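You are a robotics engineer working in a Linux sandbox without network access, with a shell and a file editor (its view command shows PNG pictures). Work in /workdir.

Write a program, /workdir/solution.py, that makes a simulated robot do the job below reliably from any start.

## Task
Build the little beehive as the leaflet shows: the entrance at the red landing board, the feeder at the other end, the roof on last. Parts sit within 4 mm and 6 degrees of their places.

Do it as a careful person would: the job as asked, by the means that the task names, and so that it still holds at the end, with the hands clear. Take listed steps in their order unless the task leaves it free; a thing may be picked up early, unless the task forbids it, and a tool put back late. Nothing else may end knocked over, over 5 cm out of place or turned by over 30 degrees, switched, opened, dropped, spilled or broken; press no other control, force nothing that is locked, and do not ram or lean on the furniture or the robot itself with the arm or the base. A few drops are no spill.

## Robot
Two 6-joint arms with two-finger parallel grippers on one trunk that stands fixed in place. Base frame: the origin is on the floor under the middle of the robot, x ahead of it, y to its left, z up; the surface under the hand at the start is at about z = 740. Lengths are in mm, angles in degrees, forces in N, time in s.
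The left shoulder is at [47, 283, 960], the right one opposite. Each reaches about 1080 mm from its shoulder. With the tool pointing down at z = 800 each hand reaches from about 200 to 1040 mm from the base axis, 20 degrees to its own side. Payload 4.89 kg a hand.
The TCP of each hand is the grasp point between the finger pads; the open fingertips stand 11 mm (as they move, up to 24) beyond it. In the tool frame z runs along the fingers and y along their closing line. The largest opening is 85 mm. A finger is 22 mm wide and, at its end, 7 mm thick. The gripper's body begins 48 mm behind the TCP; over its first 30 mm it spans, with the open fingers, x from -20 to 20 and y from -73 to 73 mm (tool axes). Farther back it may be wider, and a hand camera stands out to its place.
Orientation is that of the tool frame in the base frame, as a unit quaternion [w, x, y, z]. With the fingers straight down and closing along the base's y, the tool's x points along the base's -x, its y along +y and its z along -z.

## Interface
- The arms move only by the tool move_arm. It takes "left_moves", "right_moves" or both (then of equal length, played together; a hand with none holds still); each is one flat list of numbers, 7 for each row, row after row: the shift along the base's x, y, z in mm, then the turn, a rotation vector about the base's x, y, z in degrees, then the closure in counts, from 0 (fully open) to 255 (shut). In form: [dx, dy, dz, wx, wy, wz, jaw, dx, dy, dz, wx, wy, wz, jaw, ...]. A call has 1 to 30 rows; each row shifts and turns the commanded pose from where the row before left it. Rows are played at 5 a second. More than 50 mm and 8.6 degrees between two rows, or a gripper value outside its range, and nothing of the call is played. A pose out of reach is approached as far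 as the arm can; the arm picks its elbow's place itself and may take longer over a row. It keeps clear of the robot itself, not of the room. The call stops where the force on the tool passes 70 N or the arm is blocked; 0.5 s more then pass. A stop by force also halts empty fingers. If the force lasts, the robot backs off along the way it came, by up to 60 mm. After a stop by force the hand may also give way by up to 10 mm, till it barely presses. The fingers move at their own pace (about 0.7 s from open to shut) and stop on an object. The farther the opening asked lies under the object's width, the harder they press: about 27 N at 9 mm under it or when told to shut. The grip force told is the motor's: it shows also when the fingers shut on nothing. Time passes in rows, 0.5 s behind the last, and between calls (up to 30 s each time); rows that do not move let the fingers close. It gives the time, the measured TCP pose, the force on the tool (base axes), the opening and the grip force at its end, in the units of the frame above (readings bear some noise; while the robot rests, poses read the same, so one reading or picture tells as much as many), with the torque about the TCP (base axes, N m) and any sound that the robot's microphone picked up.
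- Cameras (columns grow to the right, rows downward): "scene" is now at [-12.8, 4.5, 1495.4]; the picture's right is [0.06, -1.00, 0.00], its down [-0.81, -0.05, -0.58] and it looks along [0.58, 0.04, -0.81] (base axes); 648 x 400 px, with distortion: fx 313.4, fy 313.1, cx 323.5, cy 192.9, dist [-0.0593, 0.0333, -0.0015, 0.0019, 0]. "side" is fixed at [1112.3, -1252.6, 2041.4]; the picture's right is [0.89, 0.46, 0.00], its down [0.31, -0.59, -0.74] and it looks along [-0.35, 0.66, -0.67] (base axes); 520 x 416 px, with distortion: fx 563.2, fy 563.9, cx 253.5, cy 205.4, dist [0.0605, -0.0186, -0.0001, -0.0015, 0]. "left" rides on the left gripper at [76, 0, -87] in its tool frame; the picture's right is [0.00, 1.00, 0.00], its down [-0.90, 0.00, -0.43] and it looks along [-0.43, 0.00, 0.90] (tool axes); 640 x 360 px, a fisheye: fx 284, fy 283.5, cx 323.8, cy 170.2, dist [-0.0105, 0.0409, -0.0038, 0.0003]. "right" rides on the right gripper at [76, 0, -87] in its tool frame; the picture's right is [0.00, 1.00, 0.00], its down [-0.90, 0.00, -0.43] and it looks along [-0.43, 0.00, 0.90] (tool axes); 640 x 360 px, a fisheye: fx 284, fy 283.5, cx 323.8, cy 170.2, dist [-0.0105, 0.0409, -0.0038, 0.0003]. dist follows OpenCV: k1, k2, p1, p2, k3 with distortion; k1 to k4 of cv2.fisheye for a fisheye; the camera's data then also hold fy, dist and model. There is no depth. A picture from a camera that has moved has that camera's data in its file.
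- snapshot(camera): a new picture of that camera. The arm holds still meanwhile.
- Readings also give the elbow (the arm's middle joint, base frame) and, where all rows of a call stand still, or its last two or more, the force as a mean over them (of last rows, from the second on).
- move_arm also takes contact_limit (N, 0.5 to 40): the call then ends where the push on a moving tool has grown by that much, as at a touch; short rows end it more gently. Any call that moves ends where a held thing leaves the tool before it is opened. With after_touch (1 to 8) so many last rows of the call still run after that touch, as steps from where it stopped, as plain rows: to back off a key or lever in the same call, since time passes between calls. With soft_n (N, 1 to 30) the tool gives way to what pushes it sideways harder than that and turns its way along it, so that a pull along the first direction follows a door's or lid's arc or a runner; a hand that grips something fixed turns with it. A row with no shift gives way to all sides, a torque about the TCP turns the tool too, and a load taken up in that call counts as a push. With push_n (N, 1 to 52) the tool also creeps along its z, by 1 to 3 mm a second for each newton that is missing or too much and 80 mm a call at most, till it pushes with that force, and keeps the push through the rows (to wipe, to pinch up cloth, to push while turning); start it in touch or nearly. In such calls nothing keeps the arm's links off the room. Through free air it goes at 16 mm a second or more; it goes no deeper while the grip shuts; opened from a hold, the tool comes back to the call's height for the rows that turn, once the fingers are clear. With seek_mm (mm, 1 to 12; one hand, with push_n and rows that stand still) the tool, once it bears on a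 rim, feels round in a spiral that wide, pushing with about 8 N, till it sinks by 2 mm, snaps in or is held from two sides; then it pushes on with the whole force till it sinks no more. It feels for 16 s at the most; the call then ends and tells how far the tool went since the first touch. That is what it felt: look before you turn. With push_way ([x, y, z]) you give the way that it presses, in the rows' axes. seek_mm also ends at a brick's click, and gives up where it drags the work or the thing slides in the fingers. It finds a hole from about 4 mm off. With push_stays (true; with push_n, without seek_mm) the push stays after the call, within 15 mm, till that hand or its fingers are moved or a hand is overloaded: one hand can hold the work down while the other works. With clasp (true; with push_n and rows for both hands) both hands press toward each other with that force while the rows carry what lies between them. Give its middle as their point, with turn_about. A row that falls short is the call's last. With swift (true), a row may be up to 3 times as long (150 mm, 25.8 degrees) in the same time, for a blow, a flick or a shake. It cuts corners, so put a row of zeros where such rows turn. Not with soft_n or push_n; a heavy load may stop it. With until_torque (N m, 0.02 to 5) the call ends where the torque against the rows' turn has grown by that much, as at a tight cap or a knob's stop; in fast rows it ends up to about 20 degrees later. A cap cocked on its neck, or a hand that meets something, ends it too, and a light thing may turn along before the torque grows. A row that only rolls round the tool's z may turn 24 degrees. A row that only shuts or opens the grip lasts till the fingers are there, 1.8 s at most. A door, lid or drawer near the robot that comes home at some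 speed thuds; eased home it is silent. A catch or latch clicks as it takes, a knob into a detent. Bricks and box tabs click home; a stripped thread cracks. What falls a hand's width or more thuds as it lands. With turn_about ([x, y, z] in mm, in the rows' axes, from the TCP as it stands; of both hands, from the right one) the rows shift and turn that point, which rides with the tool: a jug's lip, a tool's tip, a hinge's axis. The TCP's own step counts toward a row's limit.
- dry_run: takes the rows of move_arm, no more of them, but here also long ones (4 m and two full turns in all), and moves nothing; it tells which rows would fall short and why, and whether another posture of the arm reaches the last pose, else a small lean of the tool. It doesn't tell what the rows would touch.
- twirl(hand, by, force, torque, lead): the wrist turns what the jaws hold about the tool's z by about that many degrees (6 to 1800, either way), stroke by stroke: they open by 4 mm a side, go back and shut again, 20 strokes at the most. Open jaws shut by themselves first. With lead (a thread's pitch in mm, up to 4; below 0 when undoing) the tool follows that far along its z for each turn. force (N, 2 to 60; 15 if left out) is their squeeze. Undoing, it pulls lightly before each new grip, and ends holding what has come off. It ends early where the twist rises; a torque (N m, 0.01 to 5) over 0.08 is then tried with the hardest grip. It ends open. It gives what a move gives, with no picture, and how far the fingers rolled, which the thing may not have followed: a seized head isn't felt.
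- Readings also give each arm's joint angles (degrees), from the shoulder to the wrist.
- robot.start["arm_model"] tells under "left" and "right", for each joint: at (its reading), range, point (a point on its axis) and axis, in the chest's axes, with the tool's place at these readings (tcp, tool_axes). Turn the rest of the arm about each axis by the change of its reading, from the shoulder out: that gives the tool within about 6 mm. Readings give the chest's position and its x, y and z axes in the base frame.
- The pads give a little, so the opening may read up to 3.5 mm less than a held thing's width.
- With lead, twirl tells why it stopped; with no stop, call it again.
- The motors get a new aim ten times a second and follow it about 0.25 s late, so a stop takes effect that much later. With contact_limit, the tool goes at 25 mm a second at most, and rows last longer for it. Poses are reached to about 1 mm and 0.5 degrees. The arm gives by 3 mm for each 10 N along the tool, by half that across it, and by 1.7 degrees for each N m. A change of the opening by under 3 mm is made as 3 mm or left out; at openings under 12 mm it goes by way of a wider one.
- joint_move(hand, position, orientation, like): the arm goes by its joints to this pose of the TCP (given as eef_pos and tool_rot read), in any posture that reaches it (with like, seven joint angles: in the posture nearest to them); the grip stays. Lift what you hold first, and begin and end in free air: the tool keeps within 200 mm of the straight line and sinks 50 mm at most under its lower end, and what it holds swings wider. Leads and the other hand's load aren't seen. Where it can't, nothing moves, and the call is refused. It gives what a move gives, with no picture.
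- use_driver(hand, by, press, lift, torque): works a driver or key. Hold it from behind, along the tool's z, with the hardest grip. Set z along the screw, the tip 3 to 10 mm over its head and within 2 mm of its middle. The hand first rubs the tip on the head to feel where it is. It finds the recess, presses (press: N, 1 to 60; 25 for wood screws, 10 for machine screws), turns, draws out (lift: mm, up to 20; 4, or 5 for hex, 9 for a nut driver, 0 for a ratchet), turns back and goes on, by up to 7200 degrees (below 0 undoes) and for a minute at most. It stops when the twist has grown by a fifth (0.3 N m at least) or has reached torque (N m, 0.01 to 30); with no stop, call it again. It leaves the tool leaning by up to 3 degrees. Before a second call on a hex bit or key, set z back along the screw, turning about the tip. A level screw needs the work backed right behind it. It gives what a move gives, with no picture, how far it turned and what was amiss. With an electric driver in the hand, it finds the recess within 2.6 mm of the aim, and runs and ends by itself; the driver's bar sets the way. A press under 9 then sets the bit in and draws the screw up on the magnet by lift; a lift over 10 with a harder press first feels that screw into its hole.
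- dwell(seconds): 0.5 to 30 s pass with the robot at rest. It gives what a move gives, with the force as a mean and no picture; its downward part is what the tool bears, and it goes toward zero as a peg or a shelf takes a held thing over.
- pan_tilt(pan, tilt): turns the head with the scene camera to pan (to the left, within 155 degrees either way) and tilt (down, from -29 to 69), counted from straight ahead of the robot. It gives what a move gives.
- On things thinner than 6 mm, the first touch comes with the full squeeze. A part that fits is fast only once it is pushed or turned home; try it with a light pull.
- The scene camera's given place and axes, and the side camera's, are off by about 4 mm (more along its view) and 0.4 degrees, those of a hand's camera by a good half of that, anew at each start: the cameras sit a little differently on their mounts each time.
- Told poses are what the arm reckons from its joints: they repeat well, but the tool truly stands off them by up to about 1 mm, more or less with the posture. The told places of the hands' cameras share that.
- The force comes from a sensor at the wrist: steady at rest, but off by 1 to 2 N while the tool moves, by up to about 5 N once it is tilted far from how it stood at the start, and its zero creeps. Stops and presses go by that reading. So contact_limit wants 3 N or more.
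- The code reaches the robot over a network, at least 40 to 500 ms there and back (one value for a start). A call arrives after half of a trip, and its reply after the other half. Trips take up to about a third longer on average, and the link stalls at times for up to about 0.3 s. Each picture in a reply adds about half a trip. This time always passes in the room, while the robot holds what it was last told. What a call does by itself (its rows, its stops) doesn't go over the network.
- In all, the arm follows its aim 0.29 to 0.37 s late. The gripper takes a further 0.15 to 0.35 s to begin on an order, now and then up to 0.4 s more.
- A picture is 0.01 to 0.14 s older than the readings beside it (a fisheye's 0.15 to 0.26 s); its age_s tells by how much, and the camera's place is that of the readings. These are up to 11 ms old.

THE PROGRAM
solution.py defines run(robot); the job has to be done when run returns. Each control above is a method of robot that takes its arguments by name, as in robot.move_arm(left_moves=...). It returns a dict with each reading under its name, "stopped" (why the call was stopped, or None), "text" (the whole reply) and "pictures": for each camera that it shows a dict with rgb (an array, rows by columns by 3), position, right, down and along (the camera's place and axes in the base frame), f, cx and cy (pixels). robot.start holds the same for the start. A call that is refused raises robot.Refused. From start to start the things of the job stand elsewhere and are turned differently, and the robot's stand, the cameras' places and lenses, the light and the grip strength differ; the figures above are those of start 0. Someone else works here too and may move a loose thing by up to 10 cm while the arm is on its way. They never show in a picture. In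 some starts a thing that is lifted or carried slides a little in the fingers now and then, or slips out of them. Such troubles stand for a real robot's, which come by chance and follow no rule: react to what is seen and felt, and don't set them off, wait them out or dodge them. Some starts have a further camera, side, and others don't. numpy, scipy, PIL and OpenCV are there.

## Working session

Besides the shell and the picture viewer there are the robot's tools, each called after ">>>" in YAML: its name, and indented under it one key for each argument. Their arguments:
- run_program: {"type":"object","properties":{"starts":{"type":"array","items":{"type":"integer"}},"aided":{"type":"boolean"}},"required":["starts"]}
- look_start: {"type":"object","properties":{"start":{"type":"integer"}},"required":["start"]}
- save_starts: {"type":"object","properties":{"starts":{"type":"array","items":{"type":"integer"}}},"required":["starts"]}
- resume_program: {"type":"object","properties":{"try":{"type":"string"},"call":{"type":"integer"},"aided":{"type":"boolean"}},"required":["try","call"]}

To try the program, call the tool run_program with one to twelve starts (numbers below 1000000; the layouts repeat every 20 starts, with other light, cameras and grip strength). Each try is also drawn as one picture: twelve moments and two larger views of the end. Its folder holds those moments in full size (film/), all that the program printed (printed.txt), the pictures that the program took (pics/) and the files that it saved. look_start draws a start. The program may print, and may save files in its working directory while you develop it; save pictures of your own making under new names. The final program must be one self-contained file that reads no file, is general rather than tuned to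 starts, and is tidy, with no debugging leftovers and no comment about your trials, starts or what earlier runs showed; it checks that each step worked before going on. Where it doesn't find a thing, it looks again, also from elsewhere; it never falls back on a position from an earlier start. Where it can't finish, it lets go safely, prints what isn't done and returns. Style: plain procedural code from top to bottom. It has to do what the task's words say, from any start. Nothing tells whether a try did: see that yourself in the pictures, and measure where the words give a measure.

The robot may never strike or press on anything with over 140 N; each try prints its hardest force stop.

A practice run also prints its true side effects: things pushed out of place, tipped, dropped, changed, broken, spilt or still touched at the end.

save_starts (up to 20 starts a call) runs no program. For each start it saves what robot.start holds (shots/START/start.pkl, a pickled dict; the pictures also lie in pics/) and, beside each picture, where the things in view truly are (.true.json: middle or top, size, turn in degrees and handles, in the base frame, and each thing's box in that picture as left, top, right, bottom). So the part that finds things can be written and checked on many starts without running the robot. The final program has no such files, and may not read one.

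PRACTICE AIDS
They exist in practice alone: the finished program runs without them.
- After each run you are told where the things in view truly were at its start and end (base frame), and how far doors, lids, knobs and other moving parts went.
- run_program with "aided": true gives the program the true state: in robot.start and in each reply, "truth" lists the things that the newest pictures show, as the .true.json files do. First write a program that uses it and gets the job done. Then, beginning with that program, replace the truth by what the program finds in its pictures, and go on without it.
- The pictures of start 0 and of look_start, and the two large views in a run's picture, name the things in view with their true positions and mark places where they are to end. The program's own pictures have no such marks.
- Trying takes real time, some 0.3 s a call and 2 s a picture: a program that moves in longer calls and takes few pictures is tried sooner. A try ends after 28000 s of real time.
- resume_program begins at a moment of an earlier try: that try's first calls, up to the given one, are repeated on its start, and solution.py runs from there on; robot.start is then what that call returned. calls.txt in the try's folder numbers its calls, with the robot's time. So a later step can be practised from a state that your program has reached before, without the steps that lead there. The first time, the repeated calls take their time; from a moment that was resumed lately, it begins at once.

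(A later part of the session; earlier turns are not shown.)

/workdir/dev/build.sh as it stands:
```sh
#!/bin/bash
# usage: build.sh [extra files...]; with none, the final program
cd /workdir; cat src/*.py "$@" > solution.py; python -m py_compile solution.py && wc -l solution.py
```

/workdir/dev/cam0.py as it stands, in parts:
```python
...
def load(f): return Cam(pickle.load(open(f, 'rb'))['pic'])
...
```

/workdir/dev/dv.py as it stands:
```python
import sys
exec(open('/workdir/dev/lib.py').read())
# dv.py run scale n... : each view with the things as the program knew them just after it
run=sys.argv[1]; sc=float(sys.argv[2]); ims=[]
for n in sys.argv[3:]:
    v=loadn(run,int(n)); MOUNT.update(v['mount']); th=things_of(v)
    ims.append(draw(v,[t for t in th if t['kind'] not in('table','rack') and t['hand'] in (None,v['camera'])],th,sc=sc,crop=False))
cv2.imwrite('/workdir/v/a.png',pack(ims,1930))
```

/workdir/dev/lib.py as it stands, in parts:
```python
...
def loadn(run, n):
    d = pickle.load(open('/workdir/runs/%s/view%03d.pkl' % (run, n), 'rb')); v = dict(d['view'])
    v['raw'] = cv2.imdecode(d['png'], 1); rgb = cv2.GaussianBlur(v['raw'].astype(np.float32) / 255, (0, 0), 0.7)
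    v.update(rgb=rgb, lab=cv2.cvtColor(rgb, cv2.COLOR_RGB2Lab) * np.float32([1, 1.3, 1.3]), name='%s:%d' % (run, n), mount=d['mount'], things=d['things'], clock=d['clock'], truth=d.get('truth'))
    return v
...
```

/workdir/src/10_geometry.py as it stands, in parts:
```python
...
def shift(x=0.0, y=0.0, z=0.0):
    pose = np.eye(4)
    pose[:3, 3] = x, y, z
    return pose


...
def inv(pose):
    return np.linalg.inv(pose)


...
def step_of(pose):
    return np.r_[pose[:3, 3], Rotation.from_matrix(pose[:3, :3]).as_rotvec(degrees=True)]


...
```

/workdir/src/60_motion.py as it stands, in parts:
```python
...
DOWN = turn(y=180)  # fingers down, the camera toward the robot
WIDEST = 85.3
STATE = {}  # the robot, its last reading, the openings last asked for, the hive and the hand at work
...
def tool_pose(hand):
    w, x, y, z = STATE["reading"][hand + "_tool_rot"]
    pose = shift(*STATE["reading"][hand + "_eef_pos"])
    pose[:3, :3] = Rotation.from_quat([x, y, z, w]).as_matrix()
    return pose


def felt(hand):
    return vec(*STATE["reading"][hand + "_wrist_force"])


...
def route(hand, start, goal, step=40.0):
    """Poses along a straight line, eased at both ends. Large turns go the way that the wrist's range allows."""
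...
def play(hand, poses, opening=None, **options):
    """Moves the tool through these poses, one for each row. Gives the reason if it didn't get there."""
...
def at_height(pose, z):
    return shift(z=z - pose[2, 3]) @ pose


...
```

>>> run_program:
  starts: [13]
  aided: true

```text
start 13: the program ran to its end; ended at 61 s after 30 calls; force stops 0; side effects: none; picture: runs/014_start13/film.png
truly, at the start (base frame, mm): grooved post middle [270.0, 230.0, 810.0], turned -90.0 degrees; grooved post middle [270.0, 172.0, 810.0], turned -90.0 degrees; grooved post middle [270.0, 114.0, 810.0], turned -90.0 degrees; grooved post middle [270.0, 56.0, 810.0], turned -90.0 degrees; notched side wall middle [552.0, 418.0, 803.0], turned -90.0 degrees; notched side wall middle [510.0, 418.0, 803.0], turned -90.0 degrees; plain end wall middle [468.0, 488.0, 803.0], turned -90.0 degrees; entrance wall middle [463.0, 348.0, 803.0], turned -90.0 degrees; entrance slide middle [270.0, 14.0, 781.0], turned 0.0 degrees; syrup feeder middle [502.0, -125.0, 799.0], turned -90.0 degrees; comb frame middle [502.0, -161.0, 800.0], turned -90.0 degrees; comb frame middle [502.0, -197.0, 800.0], turned -90.0 degrees; comb frame middle [502.0, -233.0, 800.0], turned -90.0 degrees; comb frame middle [502.0, -269.0, 800.0], turned -90.0 degrees; comb frame middle [502.0, -305.0, 800.0], turned -90.0 degrees; crown board middle [315.0, -225.0, 752.0], turned -87.0 degrees
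truly, at the end (base frame, mm): grooved post middle [270.0, 230.0, 810.0], turned -90.0 degrees; grooved post middle [270.0, 172.0, 810.0], turned -90.0 degrees; grooved post middle [270.0, 114.0, 810.0], turned -90.0 degrees; grooved post middle [270.0, 56.0, 810.0], turned -90.0 degrees; notched side wall middle [552.0, 418.0, 803.0], turned -90.0 degrees; notched side wall middle [510.0, 418.0, 803.0], turned -90.0 degrees; plain end wall middle [468.0, 488.0, 803.0], turned -90.0 degrees; entrance wall middle [463.0, 348.0, 803.0], turned -90.0 degrees; entrance slide middle [270.0, 14.0, 781.0], turned 0.0 degrees; syrup feeder middle [502.0, -125.0, 799.0], turned -90.0 degrees; comb frame middle [502.0, -161.0, 800.0], turned -90.0 degrees; comb frame middle [502.0, -197.0, 800.0], turned -90.0 degrees; comb frame middle [502.0, -233.0, 800.0], turned -90.0 degrees; comb frame middle [502.0, -269.0, 800.0], turned -90.0 degrees; comb frame middle [502.0, -305.0, 800.0], turned -90.0 degrees; crown board middle [315.0, -225.0, 752.0], turned -87.0 degrees
7.6, 79.2, 43.3] [-0.2  0.4 -0.4] None
clock: 33.8
left_eef_pos: [314.9, 418.5, 987.5]
left_tool_rot: [-0.089, -0.693, 0.709, -0.094]
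left_wrist_force: [-0.2, 0.4, -0.4]
left_ft_torque: [-0.07, -0.01, 0.0]
left_grip_width: 85.1
left_grip_force: 0.1
left_joint angles: [-44.3, -38.1, 0.0, 136.2, 87.6, 79.2, 43.3]
left_elbow: [-123.1, 232.0
n8 2.4[335.2 367.1 987.6] 38.9 [-11.4  11.8  88.2] [335.3 366.5 988. ] [-30.7, -34.6, 0.0, 135.5, 92.8, 77.4, 57.1] [-0.3  0.3 -0.8] None
clock: 38.9
left_eef_pos: [335.3, 366.5, 988.0]
left_tool_rot: [-0.093, -0.693, 0.709, -0.09]
left_wrist_force: [-0.3, 0.3, -0.8]
left_ft_torque: [-0.08, -0.01, 0.0]
left_grip_width: 85.1
left_grip_force: 0.0
left_joint angles: [-30.7, -34.6, 0.0, 135.5, 92.8, 77.4, 57.1]
left_elbow: [-143.8, 291.0,
n10 2.9[362.4 298.9 987.6] 45.1 [-11.5  11.7  88.6] [362.  298.5 988.1] [-14.6, -27.9, 0.0, 133.6, 101.8, 75.7, 74.2] [-0.1  0.3 -0.4] None
clock: 45.1
left_eef_pos: [362.0, 298.5, 988.1]
left_tool_rot: [-0.092, -0.696, 0.706, -0.09]
left_wrist_force: [-0.1, 0.3, -0.4]
left_ft_torque: [-0.07, 0.01, 0.01]
left_grip_width: 85.1
left_grip_force: 0.0
left_joint angles: [-14.6, -27.9, 0.0, 133.6, 101.8, 75.7, 74.2]
left_elbow: [-130.8, 363.0
n13 3.5[403.1 196.7 987.6] 52.3 [-11.6  11.7  89.3] [403.3 195.8 986.9] [4.6, -14.3, 0.0, 127.3, 114.0, 75.2, 94.5] [ 0.2  0.6 -0.8] None
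clock: 52.3
left_eef_pos: [403.3, 195.8, 986.9]
left_tool_rot: [-0.092, -0.7, 0.702, -0.091]
left_wrist_force: [0.2, 0.6, -0.8]
left_ft_torque: [-0.1, 0.05, 0.0]
left_grip_width: 85.1
left_grip_force: 0.1
left_joint angles: [4.6, -14.3, 0.0, 127.3, 114.0, 75.2, 94.5]
left_elbow: [-44.9, 421.1, 1372.
n16 4.1[435.6 114.9 987.6] 60.5 [-11.6  11.5  89.2] [435.8 114.6 987.5] [15.6, -3.5, 0.0, 119.2, 119.9, 75.9, 105.9] [-0.2  0.6 -0.5] None
clock: 60.5
left_eef_pos: [435.8, 114.6, 987.5]
left_tool_rot: [-0.09, -0.7, 0.703, -0.091]
left_wrist_force: [-0.2, 0.6, -0.5]
left_ft_torque: [-0.1, 0.0, 0.0]
left_grip_width: 85.1
left_grip_force: 0.0
left_joint angles: [15.6, -3.5, 0.0, 119.2, 119.9, 75.9, 105.9]
left_elbow: [33.1, 420.1, 1384.0
[[436.0, 115.0, 1080.0], [405.0, 190.0, 1080.0], [315.0, 414.0, 1080.0], [315.0, 414.0, 1062.0], [315.0, 414.0, 803.0], [315.0, 414.0, 820.0], [315.0, 414.0, 1080.0], [345.0, 337.0, 1080.0], [436.0, 111.0, 1080.0], [436.0, 111.0, 931.0]]
left hand would fall short: row 5 (row 5: the arm would meet the robot's body; short by 19.0 mm and 0.0 degrees; another posture of the arm reaches the last pose)
```

```bash
cd /workdir; cat > dev/x1.py <<'E'
def run(robot):
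    import pickle
    STATE.update(robot=robot, reading=robot.start, opening={'left':0,'right':WIDEST}, chest=shift(z=960))
    def rep(tag):
        R=STATE['reading']; print(tag, np.round(R['clock'],1), np.round(step_of(tool_pose('left')@inv(DOWN))[3:],1), np.round(tool_pose('left')[:3,3],1), np.round(felt('left'),1), R['left_ft_torque'], R['left_grip_width'], R['stopped'])
    s=tool_pose('left'); goal=s.copy(); goal[:3,3]=435.6,114.9,987.6
    poses=route('left',s,at_height(s,987.6),45)+route('left',at_height(s,987.6),goal,45)
    robot.snapshot(camera='left'); robot.snapshot(camera='scene')
    for a,b in ((0,6),(6,8),(8,10),(10,13),(13,16)):
        play('left',poses[a:b]); rep(b); robot.snapshot(camera='left'); robot.snapshot(camera='scene')
E
dev/build.sh dev/x1.py
```

```text
1336 solution.py
```

>>> resume_program:
  try: "013_start13"
  call: 408
  aided: true

```text
start 13: the program ran to its end; ended at 1000 s after 17 calls; force stops 0; side effects: none; picture: runs/015_start13/film.png
truly, at the start (base frame, mm): grooved post middle [270.0, 230.0, 810.0], turned -90.0 degrees; grooved post middle [270.0, 172.0, 810.0], turned -90.0 degrees; grooved post middle [270.0, 114.0, 810.0], turned -90.0 degrees; grooved post middle [270.0, 56.0, 810.0], turned -90.0 degrees; notched side wall middle [552.0, 418.0, 803.0], turned -90.0 degrees; notched side wall middle [510.0, 418.0, 803.0], turned -90.0 degrees; plain end wall middle [468.0, 488.0, 803.0], turned -90.0 degrees; entrance wall middle [463.0, 348.0, 803.0], turned -90.0 degrees; entrance slide middle [270.0, 14.0, 781.0], turned 0.0 degrees; syrup feeder middle [502.0, -125.0, 799.0], turned -90.0 degrees; comb frame middle [502.0, -161.0, 800.0], turned -90.0 degrees; comb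 frame middle [502.0, -197.0, 800.0], turned -90.0 degrees; comb frame middle [502.0, -233.0, 800.0], turned -90.0 degrees; comb frame middle [502.0, -269.0, 800.0], turned -90.0 degrees; comb frame middle [502.0, -305.0, 800.0], turned -90.0 degrees; crown board middle [315.0, -225.0, 752.0], turned -87.0 degrees
truly, at the end (base frame, mm): grooved post middle [382.0, -48.0, 815.0], turned 180.0 degrees; grooved post middle [382.0, 188.0, 815.0], turned 90.0 degrees; grooved post middle [516.0, 188.0, 816.0], turned -1.0 degrees; grooved post middle [516.0, -48.0, 816.0], turned -90.0 degrees; notched side wall middle [382.0, 70.0, 819.0], turned -90.0 degrees; notched side wall middle [516.0, 70.0, 819.0], turned -90.0 degrees; plain end wall middle [450.0, 188.0, 819.0], turned 0.0 degrees; entrance wall middle [450.0, -52.0, 819.0], turned 0.0 degrees; entrance slide middle [450.0, -64.0, 787.0], turned 0.0 degrees; syrup feeder middle [449.0, 160.0, 827.0], turned 90.0 degrees; comb frame middle [448.0, -20.0, 828.0], turned -90.0 degrees; comb frame middle [448.0, 16.0, 828.0], turned -90.0 degrees; comb frame middle [448.0, 52.0, 828.0], turned -90.0 degrees; comb frame middle [449.0, 88.0, 828.0], turned -90.0 degrees; comb frame middle [448.0, 124.0, 828.0], turned -90.0 degrees; crown board middle [451.0, 69.0, 886.0], turned -90.0 degrees
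6 990.2 [-12.5   9.9  89.2] [315.6 418.1 985.9] [  4.4  -1.1 -10.2] [0.23, -0.61, 0.36] 20.5 None
8 992.2 [-10.6  12.6  88.2] [332.8 368.7 989.5] [-0.8  2.9 -4.2] [0.15, 0.13, 0.12] 19.8 None
10 994.3 [-10.6  11.1  89. ] [360.8 305.  993.2] [-9.8 23.4 11. ] [0.37, 0.2, 0.1] 19.8 None
13 996.6 [-12.3  11.8  88.3] [404.2 189.9 982.2] [ 0.  -0.2 -0.8] [-0.02, 0.05, -0.01] 0.0 stopped in row 3 (left hand): the held thing left the tool; the commanded pose is now the measured one
16 998.8 [-11.6  11.3  88.7] [436.3 114.5 987.3] [ 0.  -0.1 -0.7] [-0.01, 0.05, -0.01] 0.0 None
```

```bash
cd /workdir; ls runs/015_start13/pics | tail -30 | tr '\n' ' '; python - <<'E'
import cv2,glob,numpy as np
fs=sorted(glob.glob('/workdir/runs/015_start13/pics/*.png'))
L=[f for f in fs if 'left' in f][-6:]; S=[f for f in fs if 'scene' in f][-6:]
r=lambda f:cv2.resize(cv2.imread(f),(480,290))
cv2.imwrite('/workdir/v/a.png',np.vstack([np.hstack([r(f)[::-1,::-1] for f in L[:4]]),np.hstack([r(f) for f in S[:4]])]))
E
```

```text
461_left.json 461_left.png 462_scene.json 462_scene.png 464_left.json 464_left.png 465_scene.json 465_scene.png 467_left.json 467_left.png 468_scene.json 468_scene.png 470_left.json 470_left.png 471_scene.json 471_scene.png 473_left.json 473_left.png 474_scene.json 474_scene.png 476_left.json 476_left.png 477_scene.json 477_scene.png 
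```

View /workdir/v/a.png

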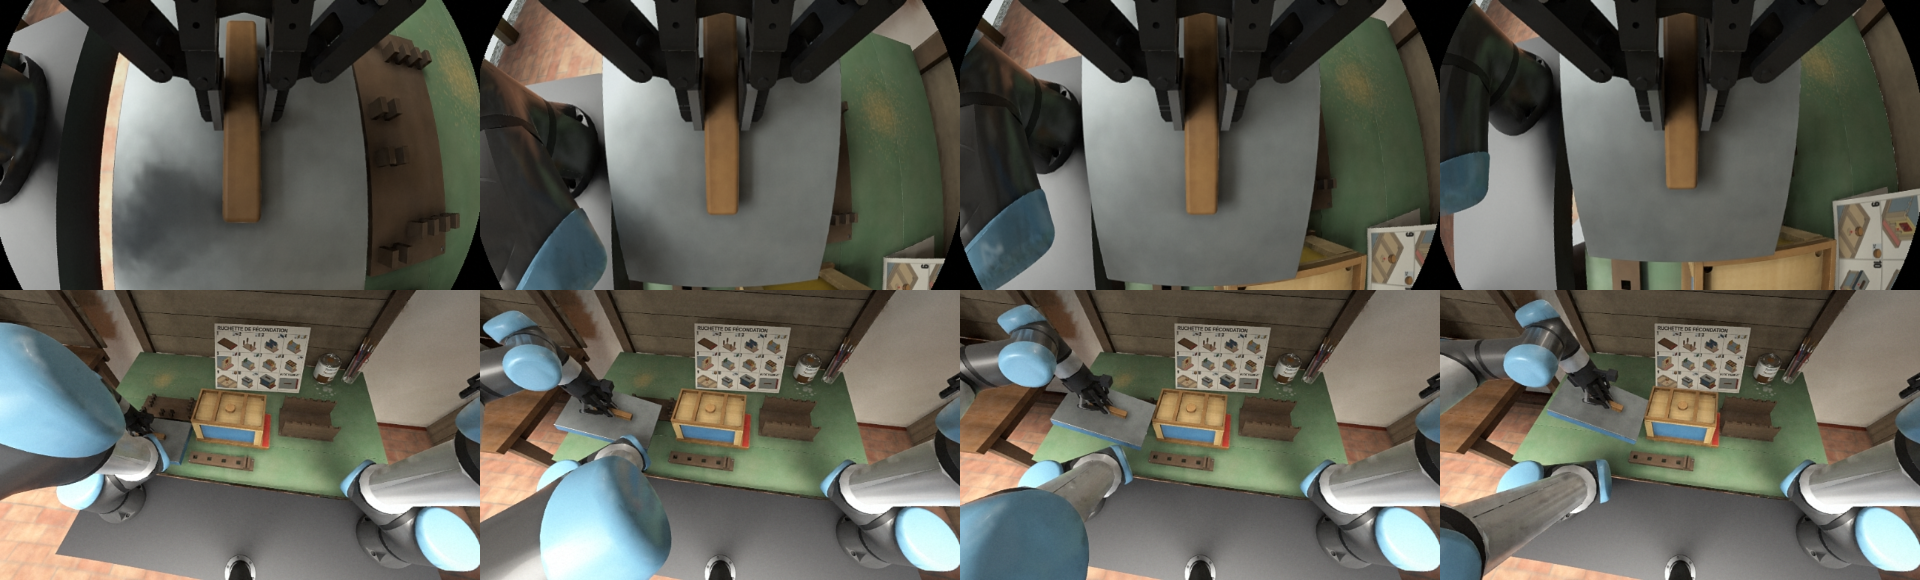

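```bash
cd /workdir; awk '$1>=826 && $1<=880' runs/013_start23/log.txt | cut -c1-170 | grep -v '^.\{7\} *\(> sight\|< sight\|LOOK\|\. \|. park\|> find\)' | head -34 | tail -26; grep -h 'find (cork\|find (post' runs/013_start23/log.txt | head -3 | cut -c1-330;  awk '$1>=1178 && $1<=1215' runs/013_start27/log.txt | cut -c1-170 | grep -v '^.\{7\} *\(> sight\|< sight\|LOOK\|\. \|. park\|> find\)' | head -22 | tail -14; python - <<'E'
exec(open('/workdir/dev/lib.py').read())
import glob
for run in ('013_start23','013_start15'):
  last=None
  for n in range(1,len(glob.glob('/workdir/runs/%s/view*.pkl'%run))+1):
    d=pickle.load(open('/workdir/runs/%s/view%03d.pkl'%(run,n),'rb'))
    odd=[(t['name'],t['centre'],t['tilt']) for t in d['truth'] or [] if t['tilt']>4 and 'slide' not in t['name']]
    if odd and [o[0] for o in odd]!=last: print(run,n,d['clock'],odd)
    if odd: last=[o[0] for o in odd]
E
```

```text
 826.8  < fit_part True
 826.8  > fit_part (cork, [0.0, 0.0, 109.5, 0.0, 0.0, 0.0])
 826.8   > choose 
 826.8   < choose (right, cork[233.5, -159.0, 739.4, -0.1, -0.0, 60.0]m0.63, grip[0.0, 0.0, 34.4, 180.0, 0.0, 90.0], [0.0, 0.0, 109.5, 0.0, 0.0, 180.0])
 826.8   > take (right, cork[233.5, -159.0, 739.4, -0.1, -0.0, 60.0]m0.63, grip[0.0, 0.0, 34.4, 180.0, 0.0, 90.0])
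 831.6    fit cork  d [2.72, 1.96, -0.06, -0.0, 0.0, -0.0] sup 0.07 n 64 [233.2, -155.7, 739.3, -0.1, -0.0, 60.0]
 831.6    > lose (cork[233.2, -155.7, 739.3, -0.1, -0.0, 60.0]m0.06)
 831.6     > search_for (cork, [233.2, -155.7, 739.3, -0.1, -0.0, 60.0])
 846.3      < find (cork[228.6, -192.5, 738.9, 0.0, 0.0, 110.0]m0.62)
 846.3     < search_for True
 846.3    < lose None
 846.3   < take False cork[233.2, -155.7, 739.3, -0.1, -0.0, 60.0]m0.06
 846.3   > choose 
 846.3   < choose (right, cork[228.6, -192.5, 738.9, 0.0, 0.0, 110.0]m0.62, grip[0.0, 0.0, 34.4, 180.0, 0.0, 90.0], [0.0, 0.0, 109.5, 0.0, 0.0, 180.0])
 846.3   > take (right, cork[228.6, -192.5, 738.9, 0.0, 0.0, 110.0]m0.62, grip[0.0, 0.0, 34.4, 180.0, 0.0, 90.0])
 853.2    fit cork  d [0.03, -0.95, -0.04, -0.0, -0.0, 0.0] sup 0.67 n 64 [229.5, -192.1, 738.8, 0.0, 0.0, 110.0]
 860.5    > lose (cork[229.5, -192.1, 738.8, 0.0, 0.0, 110.0]m0.67)
 860.5     > search_for (cork, [229.5, -192.1, 738.8, 0.0, 0.0, 110.0])
 873.7      < find (cork[228.5, -192.2, 738.8, -0.0, 0.0, 0.0]m0.63)
 873.7     < search_for True
 873.7    < lose None
 873.7   < take False cork[229.5, -192.1, 738.8, 0.0, 0.0, 110.0]m0.67
 873.7   > choose 
 873.7   < choose (right, cork[228.5, -192.2, 738.8, -0.0, 0.0, 0.0]m0.63, grip[-0.0, 0.0, 34.4, 180.0, 0.0, 180.0], [0.0, 0.0, 109.5, 0.0, 0.0, 90.0])
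 873.7   > take (right, cork[228.5, -192.2, 738.8, -0.0, 0.0, 0.0]m0.63, grip[-0.0, 0.0, 34.4, 180.0, 0.0, 180.0])
 879.9    fit cork  d [1.21, 0.05, -0.02, 0.0, -0.0, -0.0] sup 0.67 n 63 [229.7, -192.2, 738.8, 0.0, 0.0, 0.0]
  83.1   < find (post[270.1, 14.3, 758.2, -0.0, 0.0, -90.2]m0.59, post[269.8, -43.7, 758.1, -0.1, -0.1, -89.4]m0.58, post[269.8, 130.4, 757.7, -0.1, 0.1, -89.9]m0.57, post[269.7, 72.3, 757.6, -0.1, 0.1, -90.6]m0.54)
  83.1   < find (cork[233.5, -159.0, 739.4, -0.1, -0.0, 60.0]m0.63)
 846.3      < find (cork[228.6, -192.5, 738.9, 0.0, 0.0, 110.0]m0.62)
1178.2  > fit_part (cork, [0.0, 0.0, 109.5, 0.0, 0.0, 0.0])
1178.2   > choose 
1178.2   < choose (right, cork[344.5, -252.9, 738.6, 0.1, 0.1, -170.0]m0.58, grip[0.0, -0.0, 34.4, 180.0, 0.0, -0.0], [0.0, 0.0, 109.5, 0.0, 0.0, -90.0])
1178.2   > take (right, cork[344.5, -252.9, 738.6, 0.1, 0.1, -170.0]m0.58, grip[0.0, -0.0, 34.4, 180.0, 0.0, -0.0])
1184.0    fit cork  d [-0.67, -0.13, -0.01, -0.0, 0.0, 0.0] sup 0.63 n 66 [345.2, -252.7, 738.6, 0.1, 0.1, -170.0]
1198.8    > lose (cork[345.2, -252.7, 738.6, 0.1, 0.1, -170.0]m0.63)
1198.8     > search_for (cork, [345.2, -252.7, 738.6, 0.1, 0.1, -170.0])
1214.2      < find (cork[288.7, -252.8, 739.5, 0.0, 0.0, 60.0]m0.64)
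1214.2     < search_for True
1214.2    < lose None
1214.2   < take False cork[345.2, -252.7, 738.6, 0.1, 0.1, -170.0]m0.63
1214.2   > choose 
1214.2   < choose (right, cork[288.7, -252.8, 739.5, 0.0, 0.0, 60.0]m0.64, grip[-0.0, 0.0, 34.4, 180.0, 0.0, 150.0], [0.0, 0.0, 109.5, 0.0, 0.0, 90.0])
1214.2   > take (right, cork[288.7, -252.8, 739.5, 0.0, 0.0, 60.0]m0.64, grip[-0.0, 0.0, 34.4, 180.0, 0.0, 150.0])
013_start23 49 483.4 [('grooved post', [336.0, -110.0, 916.0], 26), ('grooved post', [363.0, 129.0, 816.0], 5), ('notched side wall', [363.0, 11.0, 819.0], 5)]
013_start23 51 508.2 [('grooved post', [292.0, -145.0, 762.0], 99)]
013_start15 103 1074.1 [('crown board', [635.0, 10.0, 908.0], 8)]
```

```bash
cd /workdir; awk '$1>=846 && $1<=861' runs/013_start23/log.txt | cut -c1-250 | grep '\. '|tail -6; echo; awk '$1>=1184 && $1<=1199' runs/013_start27/log.txt | cut -c1-200 | grep '\. [0-9]'; echo; awk '$1>=436 && $1<=484' runs/013_start23/log.txt | cut -c1-200 | grep -v '> \|sight'; echo; awk '$1>=1041 && $1<=1075' runs/013_start15/log.txt | cut -c1-200 | grep -v '> \|sight' | tail -17;  python dev/dv.py 013_start15 1.5 101 102
```

```text
 846.3      . 371 r 16  [326.2, -156.2, 1060.4] err [0.1, -0.5, 0.0] [-0.2, 0.1, -0.0] F [1.1, 0.1, -0.8] [-0.01, 0.13, -0.02] w 85.1 0.0 
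 853.2    . 374 r 26  [228.9, -192.0, 817.8] err [0.3, 0.4, -0.5] [0.2, -0.2, -0.1] F [0.9, 0.8, -0.4] [-0.11, 0.1, -0.02] w 85.1 0.0 
 855.6    . 376 r 4  [228.9, -192.0, 817.8] err [0.0, 0.0, 0.0] [-0.0, 0.0, -0.0] F [1.0, 0.9, -0.3] [-0.12, 0.12, 0.0] w 50.6 0.0 
 856.9    . 377 r 3  [229.6, -192.3, 789.0] err [0.1, -0.2, 0.7] [-0.2, 0.3, -0.1] F [1.6, 0.7, -0.5] [-0.08, 0.22, -0.01] w 50.6 0.0 
 858.8    . 378 r 8 cl6 [229.1, -192.4, 776.5] err [-0.4, -0.3, 3.2] [0.1, 0.1, -0.1] F [1.3, 0.4, -1.1] [-0.06, 0.18, -0.03] w 50.6 0.0 STOP row 6 (right hand):  row's lin
 860.5    . 379 r 5  [229.7, -191.8, 818.4] err [0.2, 0.3, 0.1] [0.0, 0.1, -0.1] F [0.6, 0.7, -1.3] [-0.09, 0.06, -0.03] w 50.6 0.0 

1184.0    . 438 r 14  [344.5, -253.1, 818.8] err [0.1, -0.3, 0.8] [0.1, -0.2, -0.1] F [0.0, 0.1, 1.3] [-0.03, -0.02, 0.07] w 85.1 0.0 
1187.3    . 440 r 4  [344.5, -253.1, 818.8] err [0.0, 0.0, 0.0] [0.0, 0.0, -0.0] F [0.0, 0.2, 1.3] [-0.04, 0.0, 0.06] w 50.5 0.0 
1188.9    . 441 r 3  [344.6, -252.5, 788.1] err [-0.5, 0.1, 0.1] [-0.0, 0.0, -0.2] F [0.3, 0.6, 1.2] [-0.1, 0.04, 0.06] w 50.5 0.0 
1191.7    . 442 r 8 cl6 [345.3, -252.6, 772.8] err [0.2, 0.0, -0.2] [-0.0, 0.0, 0.3] F [0.0, 0.3, 1.2] [-0.07, 0.0, 0.06] w 50.5 0.0 
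1194.1    . 443 r 4  [345.3, -252.6, 772.8] err [0.0, 0.0, 0.0] [0.0, 0.0, 0.0] F [-0.1, 0.3, 1.2] [-0.05, -0.02, 0.05] w 0.0 19.0 
1196.6    . 444 r 4  [345.3, -252.6, 772.8] err [0.0, 0.0, 0.0] [0.0, 0.0, 0.0] F [0.1, 0.4, 1.0] [-0.08, 0.01, 0.06] w 50.2 0.0 
1198.8    . 445 r 6  [344.8, -252.7, 817.4] err [-0.2, -0.1, -0.6] [-0.0, -0.1, -0.2] F [0.2, 1.3, 0.3] [-0.19, 0.03, 0.04] w 50.2 0.0 

 436.2     . 183 l 7 cl10 [432.9, -108.4, 871.0] err [-0.8, -0.1, 4.0] [0.0, -0.2, 0.2] F [-0.1, 0.1, 1.0] [0.02, -0.07, 0.01] w 9.9 41.0 STOP row 7 (left hand):  row's line
 436.2     height 0.98
 436.2    < lower True
 438.2     . 184 l 4  [432.9, -108.4, 871.0] err [0.0, 0.0, 0.0] [-0.0, 0.0, -0.0] F [0.4, 0.1, 0.0] [0.0, 0.04, 0.02] w 14.1 0.0 
 440.3     . 185 l 7  [433.2, -108.4, 916.0] err [0.5, 0.0, 0.0] [-0.0, 0.0, -0.0] F [-0.9, 0.2, -0.6] [-0.02, -0.12, -0.01] w 14.1 0.0 
 442.7     . 186 l 4  [433.2, -108.4, 916.0] err [0.0, 0.0, 0.0] [0.0, 0.0, -0.1] F [-0.9, 0.2, -0.7] [-0.03, -0.12, -0.01] w 85.1 0.0 
 442.7    < let_go None
 442.7     LOOK 45 left 
 442.7     fit floor  d [-0.28, 0.18, -0.11, 0.0, 0.0, 0.01] sup 0.56 n 1003 [434.7, 10.2, 763.6, 0.0, -0.0, -90.1]
 442.7     fit entrance wall  d [-0.16, 1.82, -0.59, 2.15, -0.09, 0.01] sup 0.64 n 105 [434.4, -103.9, 763.3, 2.1, -0.1, -0.1]
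 442.7    < sits False entrance wall[434.4, -103.9, 763.3, 2.1, -0.1, -0.1]m0.64
 442.7   < deliver False
 448.6     . 188 l 24  [430.0, 599.5, 1079.1] err [0.0, -0.5, -0.5] [-0.2, 0.2, -0.0] F [-0.6, -0.8, 0.1] [0.14, -0.12, -0.01] w 85.1 0.0 
 448.6    < park None
 448.6   < choose (right, entrance wall[434.4, -103.9, 763.3, 2.1, -0.1, -0.1]m0.64, grip[-0.0, 0.0, 106.4, 180.0, 0.0, 180.0], [118.0, 0.0, 0.0, 0.0, 0.0, 90.0])
 454.4    . 190 r 24  [434.5, 10.1, 972.7] err [-0.2, -0.1, 0.1] [-0.1, -0.1, 0.0] F [0.1, 1.1, 0.0] [-0.15, 0.02, 0.0] w 85.1 0.0 
 454.4    LOOK 46 right 
 461.4    . 192 r 30  [434.7, 10.6, 972.9] err [-0.0, 0.4, 0.3] [-0.2, 0.0, 0.2] F [0.8, 0.6, -1.3] [-0.1, 0.11, -0.02] w 85.1 0.0 
 462.4    . 193 r 1  [434.8, 10.6, 972.9] err [0.1, 0.4, 0.3] [-0.2, 0.0, 0.2] F [0.7, 0.6, -1.4] [-0.09, 0.11, -0.02] w 85.1 0.0 
 462.4    LOOK 47 right 
 462.4    fit floor  d [-0.18, 0.35, 0.18, 0.0, 0.0, -0.18] sup 0.49 n 1844 [435.1, 10.4, 763.8, 0.0, -0.0, -90.3]
 462.4   < measure_hive None
 467.7    . 195 r 21  [433.3, -110.1, 913.8] err [-0.8, -0.6, -0.8] [0.0, 0.3, -0.4] F [1.2, 0.5, 0.0] [-0.07, 0.17, -0.01] w 85.1 0.0 
 467.7    LOOK 48 right 
 467.7    fit entrance wall  d [0.4, -0.07, 0.02, -0.01, -0.01, 0.06] sup 0.50 n 107 [434.8, -104.0, 763.3, 2.1, -0.1, -0.0]
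 470.3    . 197 r 4  [433.3, -110.1, 913.9] err [0.0, 0.0, 0.1] [0.0, 0.0, -0.0] F [1.3, 0.5, -0.1] [-0.06, 0.18, 0.0] w 22.1 0.0 
 471.7    . 198 r 3  [434.2, -109.4, 902.1] err [-0.3, -0.3, 0.5] [0.0, -0.1, 0.0] F [-0.2, 1.3, -0.2] [-0.2, -0.03, -0.02] w 22.1 0.0 
 475.0    . 199 r 13 cl6 [434.6, -108.3, 869.0] err [-0.0, -0.4, -0.6] [0.0, -0.1, 0.0] F [0.2, 0.7, -0.3] [-0.1, 0.04, -0.01] w 22.1 0.0 
 477.0    . 200 r 4  [434.7, -108.4, 869.0] err [0.1, -0.1, 0.0] [-0.7, 0.0, -0.0] F [0.5, -2.3, 0.2] [-0.47, 0.09, -0.01] w 9.9 42.0 
 478.9    . 201 r 6  [433.8, -108.9, 893.3] err [-0.9, -0.5, -0.7] [0.0, -0.1, -0.0] F [0.6, -1.1, -3.3] [-0.56, 0.02, -0.04] w 9.9 42.0 
 478.9   < take True entrance wall[-0.0, 0.0, 105.8, 180.0, 0.0, 180.0]m0.50
 480.9     . 202 r 6  [434.9, -106.5, 1014.8] err [0.5, 1.1, 1.2] [0.8, 0.3, -0.1] F [1.0, 1.4, -1.4] [-0.22, 0.12, -0.01] w 9.9 42.0 
 483.4     . 203 r 8 cl8 [434.2, -107.6, 991.7] err [-0.2, -0.0, 0.1] [0.2, -0.2, -0.1] F [1.2, 0.8, -1.3] [-0.12, 0.17, 0.0] w 9.9 42.0 
 483.4      LOOK 49 right TRUE entrance wall off [-1.4, 0.4, 1.1] yaw 0.3 tilt 0
 483.4      fit entrance wall right d [-0.24, 0.41, -0.11, 0.02, 0.12, 0.12] sup 0.60 n 92 [-0.1, 0.4, 105.7, 180.0, -0.1, -179.9]
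 483.4      fit entrance wall right d [-0.32, 0.45, -0.37, 0.01, 0.29, 0.11] sup 0.63 n 90 [0.2, 0.4, 105.4, 180.0, -0.3, -179.9]
 483.4      fit entrance wall right d [0.78, 0.48, -0.44, -0.0, -0.51, 0.1] sup 0.59 n 88 [-0.1, 0.5, 105.3, -180.0, 0.5, -179.9]
 483.4      fit floor  d [-0.06, 0.69, 0.07, 0.0, -0.0, 0.24] sup 0.39 n 1070 [435.7, 10.5, 763.9, 0.0, -0.0, -90.0]

1063.2     . 443 r 17  [634.5, -40.2, 943.8] err [-0.1, 0.2, 0.5] [-0.1, -0.3, 0.1] F [-1.1, -0.3, -3.4] [-0.08, -0.17, 0.02] w 14.0 41.0 
1065.5     . 444 r 7 cl8 [635.1, -40.7, 930.5] err [0.5, -0.3, 0.2] [-0.1, -0.2, 0.0] F [-1.2, -0.3, -0.2] [-0.24, -0.36, 0.02] w 14.0 42.0 
1065.5      LOOK 102 right TRUE crown board off [-0.3, -0.3, -1.2] yaw 179.9 tilt 1
1065.5      fit crown board right d [0.14, 0.51, -0.03, 0.77, -0.3, -0.15] sup 0.62 n 278 [-0.1, 52.3, 34.9, 179.7, -0.8, 89.9]
1065.5      fit crown board right d [0.13, 0.69, -0.25, 0.97, -0.51, -0.16] sup 0.67 n 278 [-0.1, 52.4, 34.9, 179.5, -1.0, 89.8]
1065.5      fit crown board right d [0.13, 0.73, -0.27, 1.0, -0.53, -0.17] sup 0.67 n 278 [-0.1, 52.4, 34.9, 179.5, -1.0, 89.8]
1065.5      fit floor  d [-0.0, 0.0, 0.0, -0.0, 0.0, 0.0] sup 0.00 n 1 [634.8, 11.6, 765.1, 0.0, 0.0, -89.9]
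1068.4     . 446 r 7 cl8 [634.7, -40.9, 923.2] err [-0.1, 0.3, 0.9] [-0.4, -0.4, -0.2] F [-1.6, -0.2, 2.5] [-0.42, -0.54, 0.08] w 14.4 41.0 
1070.7     . 447 r 16 cl10 [634.4, -40.3, 921.6] err [-0.4, 0.9, 15.3] [0.0, -0.1, 0.1] F [-1.2, -0.6, -0.9] [-0.2, -0.29, 0.01] w 14.0 41.0 STOP row 8 (right hand):  row's lin
1070.7     height 12.36
1072.4     . 448 r 4  [634.5, -40.6, 935.5] err [0.1, -0.3, -0.7] [0.5, 0.8, 0.1] F [-1.1, -0.3, -3.3] [-0.08, -0.17, -0.01] w 14.0 40.0 
1074.1     . 449 r 4 cl8 [634.5, -41.6, 930.1] err [-0.3, -0.4, -0.2] [0.2, -0.1, -0.3] F [-1.2, -0.4, -3.4] [-0.07, -0.16, 0.03] w 14.0 41.0 
1074.1      LOOK 103 right TRUE crown board off [0.2, -1.2, -0.1] yaw -179.8 tilt 8
1074.1      fit crown board right d [-0.47, 0.04, 0.09, 0.0, 0.09, -0.03] sup 0.24 n 278 [-0.5, 52.3, 35.0, 179.8, -0.8, 89.8]
1074.1      fit crown board right d [0.25, 0.23, -0.18, 0.15, -8.2, -0.17] sup 0.64 n 271 [-2.2, 52.5, 34.7, 171.5, -0.9, 89.8]
1074.1      fit crown board right d [0.25, 0.25, -0.2, 0.16, -8.23, -0.18] sup 0.64 n 271 [-2.2, 52.5, 34.7, 171.5, -1.0, 89.8]
1074.1      fit floor  d [-0.0, 0.0, 0.0, -0.0, 0.0, 0.0] sup 0.00 n 1 [634.8, 11.6, 765.1, 0.0, 0.0, -89.9]
```

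View /workdir/v/a.png

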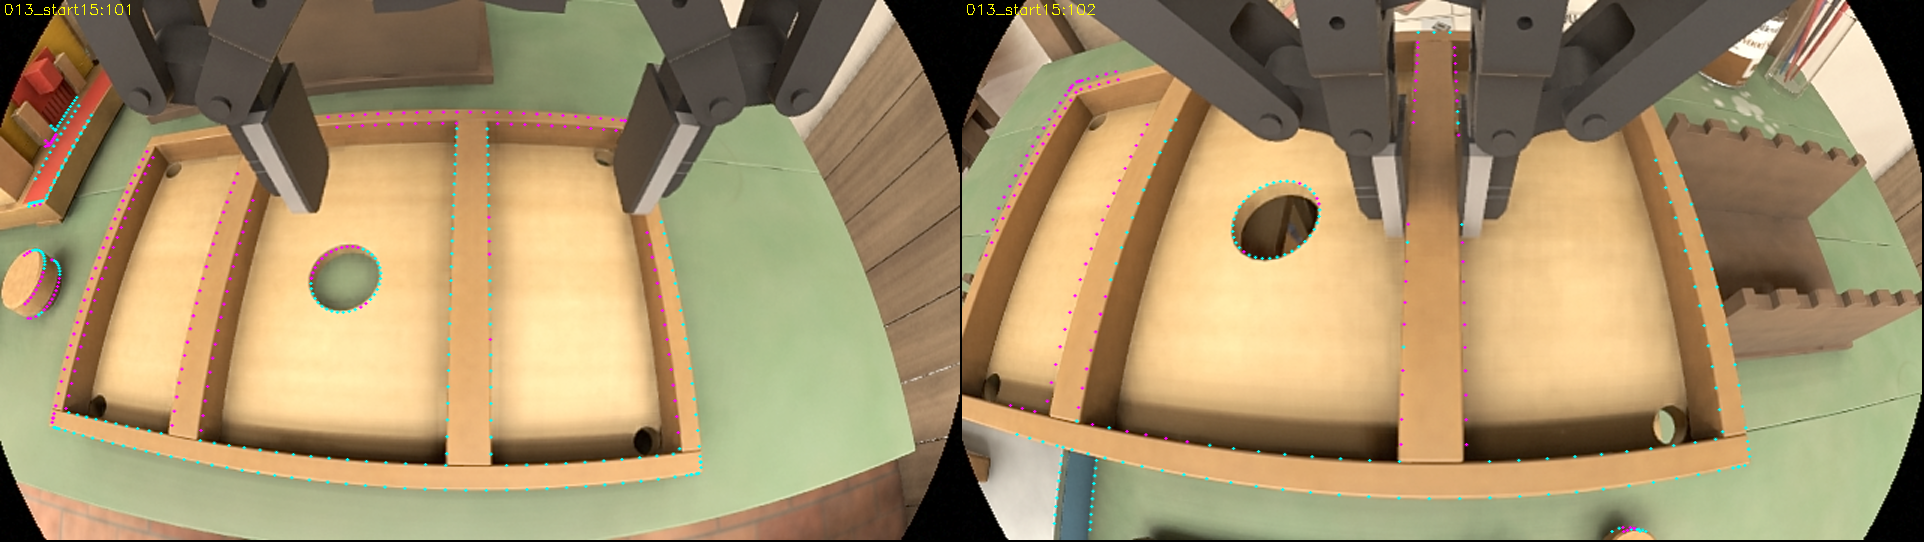

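```bash
cd /workdir; awk '$1>=391 && $1<=456' runs/013_start27/log.txt | cut -c1-200 | grep -v '> \|sight' | tail -29; python - <<'E'
exec(open('/workdir/dev/lib.py').read())
for n in (41,42,43):
    v=loadn('013_start27',n); print(n,[(t['name'][:9],t['centre'],t['yaw'],t['tilt']) for t in v['truth'] if 'post' in t['name'] or 'side' in t['name']])
E
python dev/dv.py 013_start27 1.5 41 42
```

```text
 414.0   < take True side wall[-0.1, 0.0, 106.0, 180.0, 0.0, -0.0]m0.53
 421.2     . 151 l 30  [552.5, -61.4, 1013.3] err [-0.0, -0.9, -0.1] [0.1, -0.2, -0.3] F [0.1, 0.7, -2.1] [-0.07, 0.03, 0.0] w 9.9 24.0 
 422.8     . 152 l 3  [551.7, -89.2, 1013.7] err [-0.1, -0.3, 0.3] [0.1, 0.2, 0.2] F [0.4, 1.1, -1.6] [-0.14, 0.07, 0.02] w 9.9 24.0 
 425.5     . 153 l 8 cl8 [552.2, -88.9, 991.1] err [0.4, 0.0, -0.3] [-0.0, -0.3, 0.2] F [0.0, 0.3, -1.1] [-0.03, 0.03, 0.03] w 9.9 23.0 
 425.5      LOOK 42 left TRUE notched side wall off [0.5, -1.2, -14.1] yaw 179.8 tilt 1
 425.5      fit side wall left d [0.12, -0.15, 0.17, -0.02, -0.09, -0.13] sup 0.32 n 97 [-0.1, -0.1, 106.2, 180.0, -0.1, -0.1]
 425.5      fit side wall left d [-3.02, -0.21, -0.5, -0.24, -1.4, -0.0] sup 0.37 n 95 [-5.4, 0.2, 105.5, 179.8, -1.4, -0.0]
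 425.5      fit side wall left d [3.84, 0.38, 10.85, 0.51, -4.92, -0.06] sup 0.46 n 106 [-4.4, -0.5, 116.5, -179.5, -4.9, -0.1]
 425.5      fit floor  d [-0.38, 0.84, -0.04, 0.0, -0.0, -0.03] sup 0.52 n 547 [485.7, -88.4, 763.4, 0.0, 0.0, -90.1]
 428.6     . 155 l 6 cl8 [553.2, -83.0, 994.1] err [-0.0, -0.1, 0.3] [0.1, -0.0, -0.1] F [0.3, 0.2, -0.9] [-0.01, 0.04, 0.0] w 9.9 24.0 
 434.5     . 156 l 30 cl10 [553.8, -81.4, 924.2] err [0.6, 1.5, 34.9] [0.1, -0.0, -0.1] F [-0.3, 4.6, 0.1] [-0.15, -0.03, 0.02] w 9.9 24.0 STOP row 25 (left hand):  row's lin
 434.5     height 44.41
 437.8     . 157 l 11  [552.9, -82.7, 1007.2] err [-0.9, -1.3, -0.6] [-0.2, 0.1, -0.1] F [0.2, 0.4, -1.8] [-0.05, 0.05, -0.01] w 9.9 23.0 
 439.7     . 158 l 4 cl8 [553.7, -83.0, 1001.7] err [0.5, -0.1, -0.1] [-0.2, 0.0, -0.2] F [-0.2, 0.4, -1.6] [-0.02, -0.02, 0.03] w 9.9 23.0 
 439.7      LOOK 43 left TRUE notched side wall off [-0.1, -19.2, 4.7] yaw -179.7 tilt 32
 439.7      fit side wall left d [0.21, 0.17, 0.06, 0.0, 0.01, -0.07] sup 0.05 n 113 [-4.2, -0.3, 116.5, -179.5, -4.9, -0.2]
 439.7      fit side wall left d [1.4, 0.17, -1.86, 0.09, 8.02, -1.15] sup 0.18 n 110 [11.8, -0.5, 114.2, -179.5, 3.1, -1.2]
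 439.7      fit side wall left d [2.28, -0.12, -4.04, 0.56, 10.46, -1.85] sup 0.21 n 103 [17.1, -1.8, 111.5, -179.1, 5.5, -1.9]
 439.7      fit floor  d [0.17, 0.05, -0.05, 0.0, -0.0, 0.05] sup 0.48 n 582 [485.7, -88.6, 763.3, 0.0, 0.0, -90.0]
 442.9     . 160 l 7 cl8 [553.2, -82.7, 992.6] err [-0.3, 0.3, 0.6] [0.2, -0.1, 0.4] F [0.8, 0.0, -2.0] [0.03, 0.12, 0.02] w 9.9 24.0 
 448.9     . 161 l 30 cl10 [553.3, -82.6, 925.1] err [-0.2, 0.4, 37.6] [-0.0, -0.0, -0.1] F [0.5, 1.0, 0.6] [-0.11, 0.0, -0.03] w 9.9 24.0 STOP row 25 (left hand):  row's lin
 448.9     height 47.13
 452.1     . 162 l 11  [553.2, -82.8, 1005.7] err [-0.1, -0.2, -0.3] [0.1, 0.1, 0.0] F [0.2, 0.6, -2.0] [-0.05, 0.04, 0.0] w 9.9 24.0 
 454.0     . 163 l 4 cl8 [553.1, -82.7, 1000.9] err [-0.4, 0.3, 0.9] [0.1, 0.0, -0.1] F [1.0, 0.4, -1.7] [-0.03, 0.14, 0.04] w 9.9 24.0 
 454.0      LOOK 44 left TRUE notched side wall off [-0.3, -17.8, 5.8] yaw 179.1 tilt 36
 454.0      fit side wall left d [0.28, -0.03, 0.3, 0.0, 0.15, 0.02] sup 0.08 n 107 [12.4, -0.6, 114.5, -179.5, 3.3, -1.2]
 454.0      fit side wall left d [-0.41, -0.04, 1.28, 0.03, 0.58, 0.08] sup 0.10 n 111 [12.4, -0.6, 115.3, -179.5, 3.7, -1.2]
 454.0      fit side wall left d [-0.98, -0.02, 2.03, 0.09, 0.14, 0.63] sup 0.10 n 120 [11.1, -0.6, 116.2, -179.4, 3.2, -0.6]
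 454.0      fit floor  d [-0.07, -0.0, -0.07, 0.0, -0.0, 0.02] sup 0.47 n 509 [485.7, -88.5, 763.2, 0.0, -0.0, -90.0]
41 [('grooved p', [418.0, -208.0, 816.0], -180.0, 0), ('grooved p', [418.0, 28.0, 816.0], 91.0, 0), ('grooved p', [552.0, 28.0, 816.0], 0.0, 0), ('grooved p', [552.0, -208.0, 816.0], -90.0, 0), ('notched s', [419.0, -89.0, 819.0], 90.0, 0), ('notched s', [560.0, 218.0, 803.0], -90.0, 0)]
42 [('grooved p', [418.0, -208.0, 816.0], -180.0, 0), ('grooved p', [418.0, 28.0, 816.0], 91.0, 0), ('grooved p', [553.0, 28.0, 816.0], 0.0, 0), ('grooved p', [553.0, -208.0, 816.0], -90.0, 0), ('notched s', [419.0, -89.0, 819.0], 90.0, 0), ('notched s', [553.0, -90.0, 926.0], 90.0, 1)]
43 [('grooved p', [418.0, -208.0, 816.0], -180.0, 0), ('grooved p', [418.0, 28.0, 816.0], 91.0, 0), ('grooved p', [552.0, 28.0, 816.0], 1.0, 0), ('grooved p', [552.0, -208.0, 816.0], -89.0, 0), ('notched s', [419.0, -89.0, 819.0], 90.0, 0), ('notched s', [553.0, -108.0, 945.0], 90.0, 32)]
```

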